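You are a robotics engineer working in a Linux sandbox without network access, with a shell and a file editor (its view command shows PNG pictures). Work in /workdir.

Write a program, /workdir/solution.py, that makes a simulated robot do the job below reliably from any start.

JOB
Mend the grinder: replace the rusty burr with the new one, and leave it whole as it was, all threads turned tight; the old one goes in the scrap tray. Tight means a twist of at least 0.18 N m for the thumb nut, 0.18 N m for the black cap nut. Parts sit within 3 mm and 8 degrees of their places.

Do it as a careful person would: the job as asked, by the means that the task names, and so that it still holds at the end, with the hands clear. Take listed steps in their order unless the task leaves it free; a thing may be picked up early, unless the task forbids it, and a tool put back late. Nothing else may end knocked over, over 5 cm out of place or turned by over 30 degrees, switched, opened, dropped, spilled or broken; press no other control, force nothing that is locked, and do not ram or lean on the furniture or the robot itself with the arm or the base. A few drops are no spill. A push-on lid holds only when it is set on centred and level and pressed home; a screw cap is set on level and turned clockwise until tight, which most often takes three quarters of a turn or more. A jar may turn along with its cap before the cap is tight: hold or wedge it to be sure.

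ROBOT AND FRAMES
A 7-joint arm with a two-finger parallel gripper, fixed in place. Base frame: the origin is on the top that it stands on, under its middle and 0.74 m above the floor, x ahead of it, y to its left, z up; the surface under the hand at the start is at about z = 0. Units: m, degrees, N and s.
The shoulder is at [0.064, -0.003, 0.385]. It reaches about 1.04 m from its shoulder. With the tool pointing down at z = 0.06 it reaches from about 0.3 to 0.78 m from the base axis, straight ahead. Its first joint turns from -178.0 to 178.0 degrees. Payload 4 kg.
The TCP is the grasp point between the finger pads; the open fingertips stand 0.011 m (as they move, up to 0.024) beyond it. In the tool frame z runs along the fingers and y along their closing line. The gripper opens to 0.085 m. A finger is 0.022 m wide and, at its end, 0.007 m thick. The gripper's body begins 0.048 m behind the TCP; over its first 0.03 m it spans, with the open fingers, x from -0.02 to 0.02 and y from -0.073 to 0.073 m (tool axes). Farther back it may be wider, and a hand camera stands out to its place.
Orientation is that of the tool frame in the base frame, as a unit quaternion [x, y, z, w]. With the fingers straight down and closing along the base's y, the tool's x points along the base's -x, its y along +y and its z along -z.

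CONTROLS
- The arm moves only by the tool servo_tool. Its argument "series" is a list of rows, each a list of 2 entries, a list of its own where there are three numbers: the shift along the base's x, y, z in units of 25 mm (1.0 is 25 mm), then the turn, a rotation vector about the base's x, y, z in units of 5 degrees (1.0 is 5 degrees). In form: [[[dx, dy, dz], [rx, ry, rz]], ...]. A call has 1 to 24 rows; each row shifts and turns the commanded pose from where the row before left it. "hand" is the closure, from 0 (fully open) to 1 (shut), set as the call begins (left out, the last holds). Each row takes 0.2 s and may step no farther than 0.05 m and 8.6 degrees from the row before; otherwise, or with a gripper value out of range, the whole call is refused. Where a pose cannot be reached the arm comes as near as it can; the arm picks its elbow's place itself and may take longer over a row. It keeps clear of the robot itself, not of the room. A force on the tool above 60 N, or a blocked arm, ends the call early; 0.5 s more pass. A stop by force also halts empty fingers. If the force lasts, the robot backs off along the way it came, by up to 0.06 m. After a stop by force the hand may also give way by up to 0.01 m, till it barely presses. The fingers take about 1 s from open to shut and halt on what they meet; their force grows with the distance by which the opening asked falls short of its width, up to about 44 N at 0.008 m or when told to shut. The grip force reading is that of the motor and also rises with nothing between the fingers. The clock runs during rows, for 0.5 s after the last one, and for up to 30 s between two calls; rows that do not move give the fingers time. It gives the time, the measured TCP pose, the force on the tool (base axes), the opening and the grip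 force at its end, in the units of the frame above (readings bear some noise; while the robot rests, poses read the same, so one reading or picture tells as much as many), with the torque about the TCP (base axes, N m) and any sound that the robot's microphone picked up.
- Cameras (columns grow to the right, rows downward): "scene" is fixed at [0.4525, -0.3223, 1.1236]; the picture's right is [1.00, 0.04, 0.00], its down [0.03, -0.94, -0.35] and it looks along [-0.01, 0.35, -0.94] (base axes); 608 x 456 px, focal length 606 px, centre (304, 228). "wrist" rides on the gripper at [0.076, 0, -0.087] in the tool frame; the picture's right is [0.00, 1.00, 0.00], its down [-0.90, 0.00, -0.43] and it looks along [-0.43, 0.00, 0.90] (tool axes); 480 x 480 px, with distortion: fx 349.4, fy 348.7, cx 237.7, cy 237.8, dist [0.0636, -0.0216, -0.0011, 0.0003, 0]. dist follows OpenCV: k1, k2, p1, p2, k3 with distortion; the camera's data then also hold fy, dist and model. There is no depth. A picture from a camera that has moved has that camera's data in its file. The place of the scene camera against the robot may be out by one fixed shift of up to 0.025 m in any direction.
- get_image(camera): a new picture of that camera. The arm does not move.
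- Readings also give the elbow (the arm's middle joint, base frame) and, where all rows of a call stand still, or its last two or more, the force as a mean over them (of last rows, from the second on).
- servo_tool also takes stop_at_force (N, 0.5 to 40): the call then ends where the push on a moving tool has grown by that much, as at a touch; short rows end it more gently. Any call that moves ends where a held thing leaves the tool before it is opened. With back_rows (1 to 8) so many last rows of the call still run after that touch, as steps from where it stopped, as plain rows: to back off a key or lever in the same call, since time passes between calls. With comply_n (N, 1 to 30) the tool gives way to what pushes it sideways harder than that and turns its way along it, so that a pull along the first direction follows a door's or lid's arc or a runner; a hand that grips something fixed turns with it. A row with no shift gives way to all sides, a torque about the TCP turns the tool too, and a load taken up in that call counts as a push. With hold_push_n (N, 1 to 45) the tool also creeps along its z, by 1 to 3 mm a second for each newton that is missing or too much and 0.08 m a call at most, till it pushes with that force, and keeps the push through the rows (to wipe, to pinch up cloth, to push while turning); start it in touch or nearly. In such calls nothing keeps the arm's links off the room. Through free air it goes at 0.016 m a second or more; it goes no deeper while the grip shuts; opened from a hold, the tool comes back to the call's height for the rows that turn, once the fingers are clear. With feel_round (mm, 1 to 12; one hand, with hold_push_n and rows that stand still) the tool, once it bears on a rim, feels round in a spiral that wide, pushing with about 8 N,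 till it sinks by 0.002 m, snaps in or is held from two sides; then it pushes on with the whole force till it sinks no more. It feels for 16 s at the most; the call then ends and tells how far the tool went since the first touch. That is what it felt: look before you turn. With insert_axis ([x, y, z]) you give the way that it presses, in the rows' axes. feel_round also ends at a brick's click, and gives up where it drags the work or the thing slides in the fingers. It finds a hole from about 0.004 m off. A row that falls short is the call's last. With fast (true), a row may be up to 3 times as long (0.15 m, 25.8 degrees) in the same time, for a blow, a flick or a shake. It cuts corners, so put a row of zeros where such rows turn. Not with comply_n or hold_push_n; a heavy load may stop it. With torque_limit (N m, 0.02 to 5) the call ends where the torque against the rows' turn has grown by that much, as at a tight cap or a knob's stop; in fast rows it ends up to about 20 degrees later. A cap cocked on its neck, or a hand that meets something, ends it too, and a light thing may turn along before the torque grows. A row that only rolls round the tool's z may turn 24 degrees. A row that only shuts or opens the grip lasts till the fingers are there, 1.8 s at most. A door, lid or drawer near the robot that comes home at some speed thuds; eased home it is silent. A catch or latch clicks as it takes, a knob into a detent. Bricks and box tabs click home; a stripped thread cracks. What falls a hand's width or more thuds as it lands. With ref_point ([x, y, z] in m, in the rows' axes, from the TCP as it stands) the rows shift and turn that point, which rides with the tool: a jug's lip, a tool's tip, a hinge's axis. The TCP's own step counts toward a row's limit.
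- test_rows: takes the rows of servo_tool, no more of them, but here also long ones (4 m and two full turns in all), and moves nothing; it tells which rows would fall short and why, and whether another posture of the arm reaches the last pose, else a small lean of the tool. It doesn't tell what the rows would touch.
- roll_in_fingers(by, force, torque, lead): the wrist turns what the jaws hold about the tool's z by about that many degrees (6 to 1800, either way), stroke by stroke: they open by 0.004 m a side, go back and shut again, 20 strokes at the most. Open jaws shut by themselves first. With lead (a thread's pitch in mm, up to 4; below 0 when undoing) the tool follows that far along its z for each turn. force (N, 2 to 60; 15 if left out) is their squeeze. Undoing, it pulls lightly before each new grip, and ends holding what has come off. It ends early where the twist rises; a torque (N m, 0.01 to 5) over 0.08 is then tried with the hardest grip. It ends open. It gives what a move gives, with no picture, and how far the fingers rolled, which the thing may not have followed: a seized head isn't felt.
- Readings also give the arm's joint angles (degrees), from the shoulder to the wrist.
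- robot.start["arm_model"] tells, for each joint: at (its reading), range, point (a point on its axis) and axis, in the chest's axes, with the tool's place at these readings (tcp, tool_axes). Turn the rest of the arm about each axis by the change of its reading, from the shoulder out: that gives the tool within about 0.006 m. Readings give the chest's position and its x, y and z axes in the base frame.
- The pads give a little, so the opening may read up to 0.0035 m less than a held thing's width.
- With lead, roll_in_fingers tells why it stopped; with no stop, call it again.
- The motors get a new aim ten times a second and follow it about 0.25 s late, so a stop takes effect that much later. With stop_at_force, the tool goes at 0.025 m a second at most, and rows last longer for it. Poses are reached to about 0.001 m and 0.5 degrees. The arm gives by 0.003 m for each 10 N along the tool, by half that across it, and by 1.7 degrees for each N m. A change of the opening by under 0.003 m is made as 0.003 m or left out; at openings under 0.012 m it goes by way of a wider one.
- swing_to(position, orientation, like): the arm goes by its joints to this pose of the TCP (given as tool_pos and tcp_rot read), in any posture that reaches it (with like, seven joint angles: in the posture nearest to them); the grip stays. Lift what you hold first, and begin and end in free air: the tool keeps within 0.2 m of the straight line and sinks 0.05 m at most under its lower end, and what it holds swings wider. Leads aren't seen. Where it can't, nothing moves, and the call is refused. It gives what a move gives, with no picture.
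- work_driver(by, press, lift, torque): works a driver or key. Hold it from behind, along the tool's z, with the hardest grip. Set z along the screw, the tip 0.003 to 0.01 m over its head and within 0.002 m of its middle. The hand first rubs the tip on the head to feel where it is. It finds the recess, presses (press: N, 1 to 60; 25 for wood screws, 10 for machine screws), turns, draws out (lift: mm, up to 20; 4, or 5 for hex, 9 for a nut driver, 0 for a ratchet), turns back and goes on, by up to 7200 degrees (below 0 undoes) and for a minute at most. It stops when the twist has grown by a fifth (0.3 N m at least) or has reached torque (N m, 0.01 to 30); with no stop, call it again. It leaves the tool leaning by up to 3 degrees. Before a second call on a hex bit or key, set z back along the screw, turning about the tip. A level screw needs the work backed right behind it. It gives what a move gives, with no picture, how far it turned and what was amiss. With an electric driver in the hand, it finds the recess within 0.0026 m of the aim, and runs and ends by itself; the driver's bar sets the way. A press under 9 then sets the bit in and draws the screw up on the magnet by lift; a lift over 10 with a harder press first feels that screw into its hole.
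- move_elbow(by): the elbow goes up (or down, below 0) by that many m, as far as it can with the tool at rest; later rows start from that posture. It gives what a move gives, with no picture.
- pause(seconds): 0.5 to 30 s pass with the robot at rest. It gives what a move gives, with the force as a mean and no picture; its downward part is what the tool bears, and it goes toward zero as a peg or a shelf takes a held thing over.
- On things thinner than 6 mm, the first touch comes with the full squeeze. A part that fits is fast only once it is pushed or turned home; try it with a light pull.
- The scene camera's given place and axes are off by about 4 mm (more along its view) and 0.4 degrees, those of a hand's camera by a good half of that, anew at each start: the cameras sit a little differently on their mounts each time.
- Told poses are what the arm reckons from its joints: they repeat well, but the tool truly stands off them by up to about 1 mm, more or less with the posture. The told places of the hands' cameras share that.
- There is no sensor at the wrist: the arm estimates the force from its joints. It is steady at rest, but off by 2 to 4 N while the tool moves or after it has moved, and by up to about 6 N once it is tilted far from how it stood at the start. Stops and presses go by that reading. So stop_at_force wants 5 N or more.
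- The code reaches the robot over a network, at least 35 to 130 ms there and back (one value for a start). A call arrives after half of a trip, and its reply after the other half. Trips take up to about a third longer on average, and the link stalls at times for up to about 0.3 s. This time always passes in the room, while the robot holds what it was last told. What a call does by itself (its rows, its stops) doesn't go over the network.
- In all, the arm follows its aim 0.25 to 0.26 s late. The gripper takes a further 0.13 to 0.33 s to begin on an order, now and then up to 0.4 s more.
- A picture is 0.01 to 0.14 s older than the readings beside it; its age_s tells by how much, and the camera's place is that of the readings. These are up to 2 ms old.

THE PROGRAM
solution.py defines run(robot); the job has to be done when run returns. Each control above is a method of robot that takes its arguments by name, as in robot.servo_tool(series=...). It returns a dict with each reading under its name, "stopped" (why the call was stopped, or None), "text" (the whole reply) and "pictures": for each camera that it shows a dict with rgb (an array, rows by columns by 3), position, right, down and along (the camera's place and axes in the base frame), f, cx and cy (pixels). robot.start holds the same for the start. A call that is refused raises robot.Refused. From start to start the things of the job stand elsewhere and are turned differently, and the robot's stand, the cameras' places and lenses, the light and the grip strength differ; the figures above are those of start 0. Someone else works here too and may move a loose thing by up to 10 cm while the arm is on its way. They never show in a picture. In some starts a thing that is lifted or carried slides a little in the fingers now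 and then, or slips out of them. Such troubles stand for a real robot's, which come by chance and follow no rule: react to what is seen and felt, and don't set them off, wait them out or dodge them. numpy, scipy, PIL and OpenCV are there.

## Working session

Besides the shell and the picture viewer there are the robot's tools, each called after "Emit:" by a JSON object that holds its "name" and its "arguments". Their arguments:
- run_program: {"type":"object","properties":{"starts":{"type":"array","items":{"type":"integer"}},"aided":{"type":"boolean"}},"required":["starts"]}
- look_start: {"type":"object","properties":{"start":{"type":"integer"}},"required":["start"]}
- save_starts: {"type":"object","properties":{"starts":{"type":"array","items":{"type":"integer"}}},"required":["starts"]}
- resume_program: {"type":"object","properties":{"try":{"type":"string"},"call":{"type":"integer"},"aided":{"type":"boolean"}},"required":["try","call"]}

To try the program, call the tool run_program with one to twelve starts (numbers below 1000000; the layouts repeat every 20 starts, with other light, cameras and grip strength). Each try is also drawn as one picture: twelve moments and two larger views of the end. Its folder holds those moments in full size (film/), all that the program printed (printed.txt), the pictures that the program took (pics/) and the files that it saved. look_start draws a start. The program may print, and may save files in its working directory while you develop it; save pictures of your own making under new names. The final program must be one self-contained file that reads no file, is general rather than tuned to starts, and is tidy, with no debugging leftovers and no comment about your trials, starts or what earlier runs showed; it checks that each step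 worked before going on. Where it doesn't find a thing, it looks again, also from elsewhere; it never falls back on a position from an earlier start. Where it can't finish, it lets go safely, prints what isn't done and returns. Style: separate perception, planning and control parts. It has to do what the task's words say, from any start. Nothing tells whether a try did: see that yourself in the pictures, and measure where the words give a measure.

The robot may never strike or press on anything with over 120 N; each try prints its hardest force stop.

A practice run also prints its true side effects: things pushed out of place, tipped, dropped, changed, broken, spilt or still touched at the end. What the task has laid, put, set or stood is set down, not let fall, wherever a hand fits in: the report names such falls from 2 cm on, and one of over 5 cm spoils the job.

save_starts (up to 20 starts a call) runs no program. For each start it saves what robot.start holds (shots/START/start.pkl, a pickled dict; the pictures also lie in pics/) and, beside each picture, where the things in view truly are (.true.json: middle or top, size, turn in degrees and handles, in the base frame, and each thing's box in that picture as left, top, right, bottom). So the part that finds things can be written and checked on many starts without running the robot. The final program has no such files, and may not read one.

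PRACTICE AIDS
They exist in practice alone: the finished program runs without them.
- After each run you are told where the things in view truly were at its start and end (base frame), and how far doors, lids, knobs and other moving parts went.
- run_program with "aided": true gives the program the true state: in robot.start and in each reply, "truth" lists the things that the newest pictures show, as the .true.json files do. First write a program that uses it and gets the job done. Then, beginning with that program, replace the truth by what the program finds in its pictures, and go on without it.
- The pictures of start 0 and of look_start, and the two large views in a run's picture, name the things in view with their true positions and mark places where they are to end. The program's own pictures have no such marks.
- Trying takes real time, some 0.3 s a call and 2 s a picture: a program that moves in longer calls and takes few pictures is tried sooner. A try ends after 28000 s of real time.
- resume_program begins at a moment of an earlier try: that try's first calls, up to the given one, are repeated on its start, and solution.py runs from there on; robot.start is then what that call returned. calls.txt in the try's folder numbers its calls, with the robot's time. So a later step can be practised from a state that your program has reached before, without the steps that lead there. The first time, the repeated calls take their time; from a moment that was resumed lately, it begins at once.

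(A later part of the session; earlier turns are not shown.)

View /workdir/runs/032_start46/film.png

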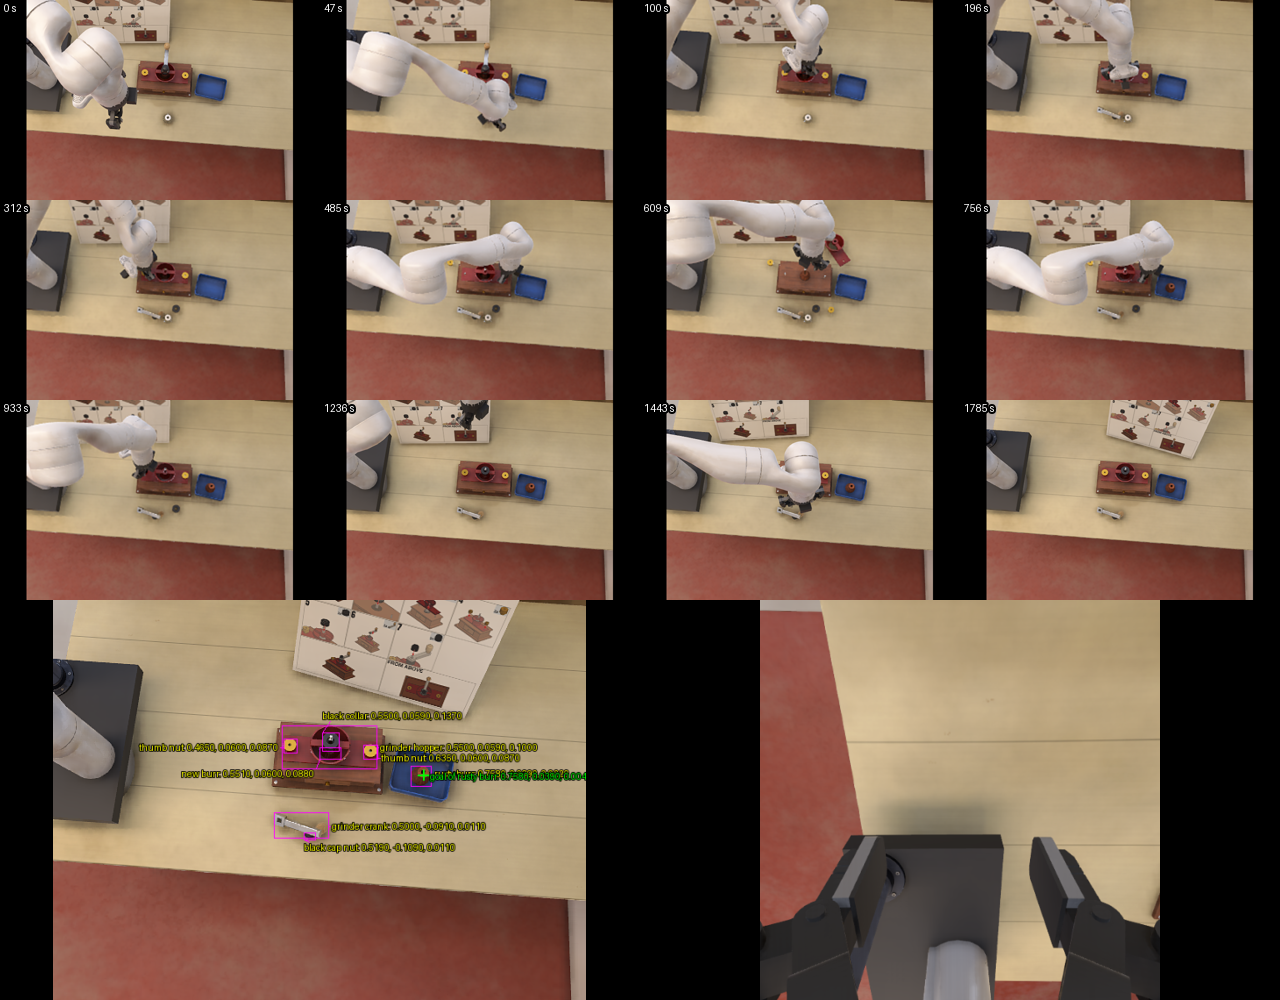

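```bash
cd /workdir; cat dev/show.sh; sed -n 100,135p runs/032_start46/log.txt | grep -v "\. pic" | cut -c1-200; echo ......; sed -n 676,800p runs/032_start46/log.txt | grep -v "\. pic" | sed 's/  */ /g' | cut -c1-200
```

```text
#!/bin/bash
# show.sh run from to
awk -v a=$2 -v b=$3 '$1>=a && $1<=b' /workdir/runs/$1/log.txt | grep -v "\. pic" | sed 's/  */ /g; s/\.0\([],]\)/\1/g; s/stop_at_force/saf/; s/ (0.0s)//; s/stopped in //' | sed "${F:-s/ F\[[^]]*\] Tz[^ ]*//}" | cut -d' ' -f2,4- | cut -c1-${W:-150}
  72  188.8       . servo 4 d[-17.5,-53.8,-15.5] r[3.0,0.0,17.0]  -> p[533.3,11.4,194.5] h-73 F[1.0,-0.6,-2.2] Tz0.02 g23.9 J6,7,44,-84  
  72  188.8       INJECTED DROP
  73  190.2       . servo 1 d[0.0,0.0,0.0] r[0.0,0.0,0.0] {'hand': 0.56} -> p[533.2,11.3,194.6] h-73 F[1.5,-0.5,-1.8] Tz0.0 g37.9 J6,7,44,-84  
  74  191.8       . servo 1 d[0.0,0.0,0.0] r[0.0,0.0,0.0] {'hand': 1.0} -> p[533.2,11.3,194.5] h-73 F[1.5,-0.4,-1.9] Tz0.02 g0.0 J6,7,44,-84  
  74  191.8 PRINT Trouble while trying to take off the crank: it slipped out of the fingers.
  74  191.8 RECOVER
  75  193.3   . servo 1 d[0.0,0.0,0.0] r[0.0,0.0,0.0] {'hand': 0.47} -> p[533.2,11.3,194.5] h-73 F[1.5,-0.5,-1.8] Tz0.01 g45.2 J6,7,44,-84  
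  76  195.9   . pause 0 d[0.0,0.0,0.0] r[0.0,0.0,0.0] {'seconds': 2} -> p[533.2,11.3,194.5] h-73 F[1.5,-0.5,-1.8] Tz0.0 g45.2 J6,7,44,-84  
  76  195.9 TAKE_OFF crank
  76  195.9   FIND crank
  77  197.3     . servo 4 d[0.0,0.0,55.9] r[8.0,1.0,-0.0]  -> p[533.6,10.5,250.2] h-73 F[1.5,-1.7,1.0] Tz0.07 g45.2 J1,-1,54,-74  
  78  197.3     ~ candidates grinder crank 0.25 [449.0,-94.0,12.0]; 0.09 [701.0,-6.0,12.0]; 0.03 [642.0,85.0,76.0]; 0.01 [749.0,-17.0,12.0] (1.1s)
  78  197.3     _INSPECT crank
  79  200.8       . servo 8 d[-35.1,-96.5,-93.4] r[-0.0,0.0,7.0]  -> p[497.4,-85.0,156.4] h-66 F[0.6,-0.6,-0.1] Tz-0.14 g45.2 J-2,2,37,-57  
  81  204.8       . servo 16 d[0.9,-0.8,0.3] r[0.0,-0.0,110.0]  -> p[499.8,-86.8,156.2] h44 F[1.2,-1.2,-0.1] Tz0.05 g45.2 J-32,32,42,27  
  82  204.8       ~ identify grinder crank 0.31 at [501.0,-87.0,15.0] yaw -115 tilt 82.0 ERR [-0.1,4.1,4.3] dyaw -7.3 truetilt 143 (8.7s)
  82  204.8     _INSPECT crank
  83  216.3       . servo 10 d[21.1,139.5,175.1] r[-0.0,-0.0,17.0]  -> p[520.8,52.7,331.6] h61 F[-0.8,-1.5,-1.3] Tz-0.15 g45.2 J-45,24,70,34  
  85  220.2       . servo 16 d[0.2,-0.1,-0.5] r[0.0,-0.0,-110.0]  -> p[521.2,52.4,331.8] h-48 F[0.7,-1.1,-1.7] Tz-0.02 g45.2 J-18,8,67,-62  
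  86  220.2       ~ identify grinder crank 0.01 at [552.0,74.0,186.0] yaw 17 tilt 8.5 ERR [50.9,165.3,174.8] dyaw 125.4 truetilt 143 (2.0s)
  87  225.2     . servo 11 d[11.9,-41.3,-31.7] r[0.0,0.0,-70.0]  -> p[533.2,11.4,300.3] h-119 F[1.7,1.1,0.1] Tz0.15 g45.2 J-1,0,62,-120  
  89  229.6     . servo 18 d[-0.0,-0.0,0.1] r[0.0,-0.0,120.0]  -> p[532.9,11.4,300.3] h1 F[0.6,0.2,0.2] Tz-0.09 g45.2 J-29,16,64,-14  
  91  233.9     . servo 18 d[0.4,-0.1,0.0] r[0.0,-0.0,120.0]  -> p[533.1,11.7,299.4] h121 F[2.4,-0.8,0.0] Tz0.15 g45.2 J-60,37,72,88  
  93  233.9     ~ candidates grinder crank 0.21 [568.0,-89.0,12.0]; 0.08 [701.0,-10.0,12.0] (0.4s)
  93  233.9     ~ candidates grinder crank 0.42 [450.0,-90.0,12.0]; 0.11 [433.0,-104.0,12.0] (0.6s)
  93  233.9     ~ candidates grinder crank 0.42 [450.0,-89.0,12.0]; 0.17 [829.0,-412.0,-0.0] (0.5s)
  93  233.9     ~ candidates grinder crank 0.53 [554.0,-117.0,-0.0]; 0.41 [490.0,-103.0,0.0]; 0.22 [689.0,89.0,-0.0]; 0.11 [436.0,65.0,-0.0] (2.1s)
......
 487 1090.5 . servo 2 d[-0.4,-0.8,-0.6] r[-0.0,-0.0,-0.0] {'stop_at_force': 8} -> p[550.8,59.3,197.6] h2 F[1.7,-1.4,0.7] Tz0.07 g32.8 J-15,13,49,-16 
 488 1090.5 SLIDE_ON collar
 489 1096.1 . servo 24 d[0.0,0.0,-46.5] r[0.0,0.0,0.0] {'stop_at_force': 6} -> p[550.6,59.1,157.1] h2 F[1.8,1.1,0.8] Tz0.12 g32.8 J-15,16,44,-18 STOP stopped in row 24: the force on the tool changed b
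 489 1096.1 LET_GO
 490 1097.2 . servo 1 d[0.0,0.0,0.0] r[0.0,0.0,0.0] {'hand': 0.41} -> p[550.5,59.1,157.0] h2 F[1.6,0.9,0.2] Tz0.14 g50.0 J-15,16,44,-18 
 491 1099.0 . servo 6 d[-0.2,0.4,50.0] r[0.0,0.0,0.0] -> p[550.6,59.6,207.7] h2 F[0.4,0.6,0.4] Tz-0.01 g50.0 J-16,14,51,-16 
 492 1099.0 ~ follow black collar 0.59 at [551.0,60.0,137.0] yaw -3 tilt 0.0 ERR [0.6,0.8,0.4] dyaw 0.0 truetilt 0 (0.0s)
 492 1099.0 FIT crank
 492 1099.0 PICK crank
 494 1102.9 . servo 13 d[-36.2,-199.0,-84.0] r[7.0,-13.0,48.0] {'hand': 0.53} -> p[514.0,-139.3,123.6] h50 F[1.7,-0.6,-2.6] Tz-0.04 g40.0 J-38,28,31,52 
 495 1102.9 ~ track grinder crank 0.41 at [486.0,-107.0,40.0] yaw -108 tilt 35.5 ERR [-13.5,-15.6,28.6] dyaw -0.2 truetilt 142 (0.0s)
 497 1104.2 . servo 2 d[-0.2,2.9,-9.8] r[-0.0,-0.0,1.0] -> p[514.0,-136.4,113.0] h51 F[2.1,-1.4,-1.4] Tz0.13 g40.0 J-37,29,29,52 
 498 1106.6 . servo 3 d[6.5,8.1,-38.6] r[0.0,0.0,0.0] {'stop_at_force': 8} -> p[521.2,-128.4,74.5] h51 F[3.2,-2.4,-2.5] Tz0.41 g40.0 J-33,31,24,50 
 499 1106.6 ~ track grinder crank 0.27 at [486.0,-106.0,40.0] yaw -108 tilt 35.5 ERR [-13.9,-15.5,28.6] dyaw -0.2 truetilt 142 (0.0s)
 500 1108.4 . servo 1 d[0.0,0.0,0.0] r[0.0,0.0,0.0] {'hand': 1.0} -> p[521.2,-128.4,74.6] h51 F[3.3,-2.4,-2.5] Tz0.44 g0.0 J-33,31,24,50 
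 501 1110.0 . servo 1 d[0.0,0.0,0.0] r[0.0,0.0,0.0] {'hand': 0.53} -> p[521.2,-128.4,74.6] h51 F[3.3,-2.5,-2.5] Tz0.41 g40.0 J-33,31,24,50 
 502 1112.4 . servo 4 d[-7.3,-8.2,39.1] r[0.0,-0.0,-0.0] {'stop_at_force': 15} -> p[513.9,-136.4,114.1] h51 F[-0.9,-1.2,-0.3] Tz0.14 g40.0 J-37,28,30,52 
 502 1112.4 PRINT Trouble while trying to fit the crank: the fingers did not close on it.
 502 1112.4 RECOVER
 503 1113.6 . servo 1 d[0.0,0.0,0.0] r[0.0,0.0,0.0] {'hand': 0.47} -> p[513.8,-136.5,113.9] h51 F[-0.2,-0.8,0.0] Tz0.11 g44.8 J-37,28,29,52 
 504 1116.2 . pause 0 d[0.0,0.0,0.0] r[0.0,0.0,0.0] {'seconds': 2} -> p[513.8,-136.5,113.9] h51 F[-0.3,-0.8,0.0] Tz0.1 g44.8 J-37,28,29,52 
 504 1116.2 FIT crank
 504 1116.2 FIND crank
 505 1118.2 . servo 7 d[0.0,0.0,136.3] r[-12.0,9.0,0.0] -> p[513.6,-135.7,251.0] h51 F[-0.5,-0.4,0.7] Tz-0.07 g44.8 J-38,26,58,46 
 506 1118.2 ~ candidates grinder crank 0.27 [448.0,-88.0,12.0] (0.3s)
 506 1118.2 _INSPECT crank
 507 1120.4 . servo 6 d[-16.3,52.4,-94.3] r[-0.0,-0.0,-7.0] -> p[497.5,-83.6,155.8] h44 F[1.3,-1.1,0.1] Tz-0.08 g44.8 J-30,30,41,28 
 509 1124.4 . servo 16 d[-0.1,0.2,0.7] r[-0.0,-0.0,-110.0] -> p[498.1,-84.2,156.1] h-66 F[0.7,-1.4,0.1] Tz-0.03 g44.8 J0,0,37,-54 
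 510 1124.4 ~ identify grinder crank 0.42 at [488.0,-108.0,41.0] yaw -108 tilt 36.9 ERR [-12.0,-17.0,30.5] dyaw -0.2 truetilt 142 (8.1s)
 510 1124.4 PICK crank
 512 1136.3 . servo 12 d[16.0,-55.8,-32.4] r[14.0,-2.0,-62.0] {'hand': 0.53} -> p[513.4,-139.9,123.8] h-128 F[0.8,-1.5,-2.6] Tz-0.01 g40.0 J0,-29,32,-76 
 513 1136.3 ~ track grinder crank 0.46 at [487.0,-106.0,40.0] yaw -107 tilt 36.9 ERR [-13.2,-15.5,28.6] dyaw 0.8 truetilt 142 (0.0s)
 515 1137.7 . servo 2 d[1.4,4.1,-10.4] r[-0.0,-0.0,1.0] -> p[515.1,-135.4,113.6] h-127 F[2.5,-0.1,-1.3] Tz0.19 g40.0 J-0,-30,31,-75 
 516 1140.1 . servo 3 d[6.2,8.3,-38.6] r[0.0,0.0,0.0] {'stop_at_force': 8} -> p[521.4,-127.8,74.8] h-127 F[0.1,-1.8,-1.6] Tz0.02 g40.0 J-2,-32,26,-74 
 517 1140.1 ~ track grinder crank 0.45 at [487.0,-106.0,40.0] yaw -107 tilt 36.9 ERR [-12.8,-15.1,28.6] dyaw 1.0 truetilt 142 (0.0s)
 518 1141.9 . servo 1 d[0.0,0.0,0.0] r[0.0,0.0,0.0] {'hand': 1.0} -> p[521.3,-127.8,74.9] h-127 F[0.1,-1.8,-1.6] Tz0.03 g0.0 J-2,-32,26,-74 
 519 1143.2 . servo 1 d[0.0,0.0,0.0] r[0.0,0.0,0.0] {'hand': 0.53} -> p[521.4,-127.8,74.8] h-127 F[0.1,-1.8,-1.6] Tz0.01 g40.0 J-2,-32,26,-74 
 520 1145.6 . servo 4 d[-6.5,-8.3,38.7] r[-0.0,-0.0,0.0] {'stop_at_force': 15} -> p[514.3,-136.1,113.6] h-127 F[1.0,-1.5,-2.8] Tz0.12 g40.0 J-0,-30,30,-74 
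 520 1145.6 PRINT Trouble while trying to fit the crank: the fingers did not close on it.
 520 1145.6 RECOVER
 521 1146.8 . servo 1 d[0.0,0.0,0.0] r[0.0,0.0,0.0] {'hand': 0.47} -> p[514.2,-135.9,113.5] h-127 F[1.0,-1.5,-2.8] Tz0.14 g44.8 J-0,-30,30,-74 
 522 1149.4 . pause 0 d[0.0,0.0,0.0] r[0.0,0.0,0.0] {'seconds': 2} -> p[514.2,-136.0,113.5] h-127 F[1.1,-1.6,-2.9] Tz0.12 g44.8 J-0,-30,30,-74 
 522 1149.4 FIT crank
 522 1149.4 FIND crank
 523 1151.4 . servo 7 d[0.0,0.0,136.3] r[-12.0,9.0,0.0] -> p[514.6,-136.0,250.6] h-127 F[0.0,-1.8,0.4] Tz-0.07 g44.8 J18,-12,54,-100 
 524 1151.4 ~ candidates grinder crank 0.44 [452.0,-85.0,0.0]; 0.33 [402.0,246.0,12.0]; 0.13 [673.0,90.0,12.0] (0.9s)
 524 1151.4 _INSPECT crank
 525 1155.0 . servo 10 d[-19.5,40.6,-74.9] r[-0.0,0.0,60.0] -> p[495.2,-95.3,175.0] h-67 F[0.4,-0.5,0.8] Tz-0.07 g44.8 J1,-1,40,-54 
 527 1159.0 . servo 16 d[-0.1,0.1,0.1] r[0.0,-0.0,110.0] -> p[494.9,-95.1,175.2] h42 F[0.9,-0.4,-0.7] Tz0.04 g44.8 J-30,28,43,30 
 528 1159.0 ~ identify grinder crank 0.44 at [487.0,-107.0,41.0] yaw -108 tilt 36.4 ERR [-13.0,-16.1,29.8] dyaw -0.1 truetilt 142 (7.6s)
 528 1159.0 _INSPECT crank
 529 1171.2 . servo 19 d[-46.7,321.4,-18.5] r[-0.0,0.0,43.0] -> p[448.3,226.2,156.3] h85 F[2.1,-1.9,-2.6] Tz-0.03 g44.8 J-37,37,45,23 
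 531 1175.1 . servo 16 d[-0.2,0.2,0.7] r[-0.0,-0.0,-110.0] -> p[448.6,226.2,156.3] h-25 F[0.7,-1.4,-2.7] Tz-0.05 g44.8 J-8,8,38,-62 
 532 1175.1 ~ identify grinder crank 0.37 at [449.0,227.0,11.0] yaw -86 tilt 75.2 ERR [-51.3,318.4,0.2] dyaw 22.5 truetilt 142 (6.8s)
 532 1175.1 PICK crank
 534 1187.7 . servo 22 d[47.2,-40.8,-74.7] r[32.0,3.0,119.0] {'hand': 0.53} -> p[495.7,185.1,82.3] h95 F[3.8,-0.4,-1.8] Tz0.08 g40.0 J-54,40,29,60 
 535 1188.9 . servo 2 d[0.0,0.0,-10.6] r[0.0,0.0,0.0] {'stop_at_force': 10} -> p[495.3,184.9,71.4] h95 F[0.0,0.7,-2.6] Tz-0.04 g40.0 J-53,41,28,60 
 536 1188.9 ~ track grinder crank 0.24 at [448.0,227.0,11.0] yaw -85 tilt 75.2 ERR [-51.9,318.2,0.2] dyaw 22.6 truetilt 142 (0.0s)
 536 1188.9 PRINT Trouble while trying to fit the crank: it is not where it was expected.
 536 1188.9 RECOVER
 537 1190.2 . servo 1 d[0.0,0.0,0.0] r[0.0,0.0,0.0] {'hand': 0.47} -> p[495.4,184.9,71.5] h95 F[0.0,0.7,-2.5] Tz-0.06 g44.8 J-53,41,28,60 
 538 1192.8 . pause 0 d[0.0,0.0,0.0] r[0.0,0.0,0.0] {'seconds': 2} -> p[495.3,184.9,71.5] h95 F[0.1,0.6,-2.6] Tz-0.06 g44.8 J-53,41,28,60 
 538 1192.8 FIT crank
 538 1192.8 FIND crank
 539 1193.8 . servo 2 d[0.0,0.0,10.2] r[0.0,0.0,0.0] -> p[495.4,185.1,82.0] h95 F[1.2,1.7,-2.2] Tz0.05 g44.8 J-54,40,29,60 
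 540 1196.6 . servo 11 d[0.0,0.0,168.5] r[-32.0,-3.0,0.0] -> p[496.1,184.8,250.1] h95 F[2.3,0.9,-0.3] Tz-0.04 g44.8 J-48,33,61,44 
 541 1196.6 ~ candidates grinder crank 0.29 [451.0,-81.0,12.0]; 0.19 [459.0,16.0,12.0]; 0.10 [689.0,95.0,12.0]; 0.10 [657.0,-133.0,-0.0] (2.7s)
 541 1196.6 _INSPECT crank
 542 1203.5 . servo 17 d[4.0,-272.4,-93.4] r[-0.0,0.0,-51.0] -> p[499.7,-87.3,156.9] h44 F[0.6,-0.7,-1.0] Tz-0.02 g44.8 J-32,32,43,26 
 544 1207.5 . servo 16 d[0.4,-0.0,-0.4] r[-0.0,-0.0,-110.0] -> p[500.0,-87.3,157.1] h-66 F[0.8,0.4,0.3] Tz-0.01 g44.8 J-2,2,37,-57 
 545 1207.5 ~ identify grinder crank 0.45 at [486.0,-107.0,40.0] yaw -108 tilt 36.5 ERR [-13.7,-15.9,29.5] dyaw -0.0 truetilt 142 (7.7s)
 545 1207.5 _INSPECT crank
 546 1217.2 . servo 6 d[-37.9,52.8,-0.5] r[-0.0,-0.0,6.0] -> p[462.3,-34.3,156.8] h-60 F[2.9,0.5,0.3] Tz-0.13 g44.8 J-3,3,32,-58 
 548 1221.1 . servo 16 d[-0.5,-0.2,0.1] r[0.0,-0.0,110.0] -> p[461.9,-34.6,157.2] h50 F[1.6,0.0,-2.8] Tz0.03 g44.8 J-33,34,37,23 
 549 1221.1 ~ identify grinder crank 0.08 at [493.0,-59.0,15.0] yaw 154 tilt 82.0 ERR [-6.6,31.5,4.2] dyaw -97.6 truetilt 142 (0.6s)
 550 1226.7 . servo 21 d[33.3,219.2,143.2] r[0.0,0.0,-147.0] -> p[494.7,185.2,299.6] h-97 F[-0.6,-2.0,-1.9] Tz0.1 g44.8 J2,-1,62,-119 
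 552 1231.0 . servo 18 d[0.5,-0.4,0.5] r[-0.0,0.0,120.0] -> p[494.8,184.4,299.3] h23 F[1.2,0.3,-0.6] Tz-0.16 g44.8 J-28,16,64,-14 
 554 1235.4 . servo 18 d[0.5,0.4,1.0] r[0.0,0.0,120.0] -> p[495.5,184.8,301.2] h143 F[0.4,-2.2,-1.7] Tz0.14 g44.8 J-60,36,71,89 
 556 1235.4 ~ candidates grinder crank 0.23 [269.0,217.0,12.0]; 0.05 [655.0,137.0,-0.0]; 0.04 [885.0,422.0,12.0]; 0.03 [746.0,-1.0,12.0] (0.6s)
 556 1235.4 ~ candidates grinder crank 0.26 [451.0,-84.0,12.0]; 0.07 [691.0,48.0,12.0]; 0.07 [493.0,12.0,130.0]; 0.06 [573.0,75.0,130.0] (3.2s)
 556 1235.4 ~ candidates grinder crank 0.37 [448.0,-88.0,12.0]; 0.25 [466.0,233.0,12.0]; 0.21 [317.0,201.0,12.0]; 0.08 [688.0,47.0,12.0] (1.6s)
 556 1235.4 ~ candidates grinder crank 0.52 [450.0,-88.0,-0.0]; 0.40 [1084.0,507.0,12.0]; 0.38 [684.0,2.0,0.0]; 0.20 [434.0,-92.0,0.0] (1.7s)
 556 1235.4 _INSPECT crank
 557 1246.5 . servo 15 d[188.5,-139.9,-125.7] r[-0.0,0.0,-84.0] -> p[684.4,44.3,174.7] h59 F[0.4,0.7,1.1] Tz-0.19 g44.8 J-32,30,67,38 
 559 1250.6 . servo 16 d[-0.4,0.6,0.5] r[-0.0,0.0,-110.0] -> p[684.1,44.6,175.3] h-51 F[1.8,2.2,-0.5] Tz-0.12 g44.8 J-8,7,63,-59 
 560 1250.6 ~ identify grinder crank 0.09 at [688.0,56.0,24.0] yaw -4 tilt 0.0 ERR [188.1,147.3,13.0] dyaw 104.4 truetilt 142 (1.8s)
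 560 1250.6 _INSPECT crank
 561 1257.6 . servo 22 d[-262.5,211.4,-18.7] r[-0.0,0.0,31.0] -> p[421.2,256.0,157.7] h-20 F[0.7,-0.7,0.1] Tz0.0 g44.8 J-14,15,38,-68 
 563 1261.5 . servo 16 d[0.1,0.3,52.6] r[0.0,0.0,110.0] -> p[421.9,256.0,210.1] h90 F[1.9,1.0,0.0] Tz-0.1 g44.8 J-47,37,53,22 
 564 1261.5 ~ identify grinder crank 0.45 at [451.0,257.0,23.0] yaw 94 tilt 31.7 ERR [-49.0,347.7,11.8] dyaw -157.6 truetilt 142 (8.0s)
 564 1261.5 PICK crank
 566 1272.1 . servo 6 d[-14.2,-16.2,-113.4] r[15.0,1.0,4.0] {'hand': 0.53} -> p[407.5,240.1,96.8] h94 F[-1.1,0.0,-1.6] Tz-0.08 g40.0 J-41,51,22,23 
 567 1272.1 ~ track grinder crank 0.23 at [451.0,261.0,23.0] yaw 95 tilt 31.7 ERR [-48.7,351.9,11.8] dyaw -157.2 truetilt 142 (0.0s)
 567 1272.1 PRINT Trouble while trying to fit the crank: it is not where it was expected.
 567 1272.1 RECOVER
```

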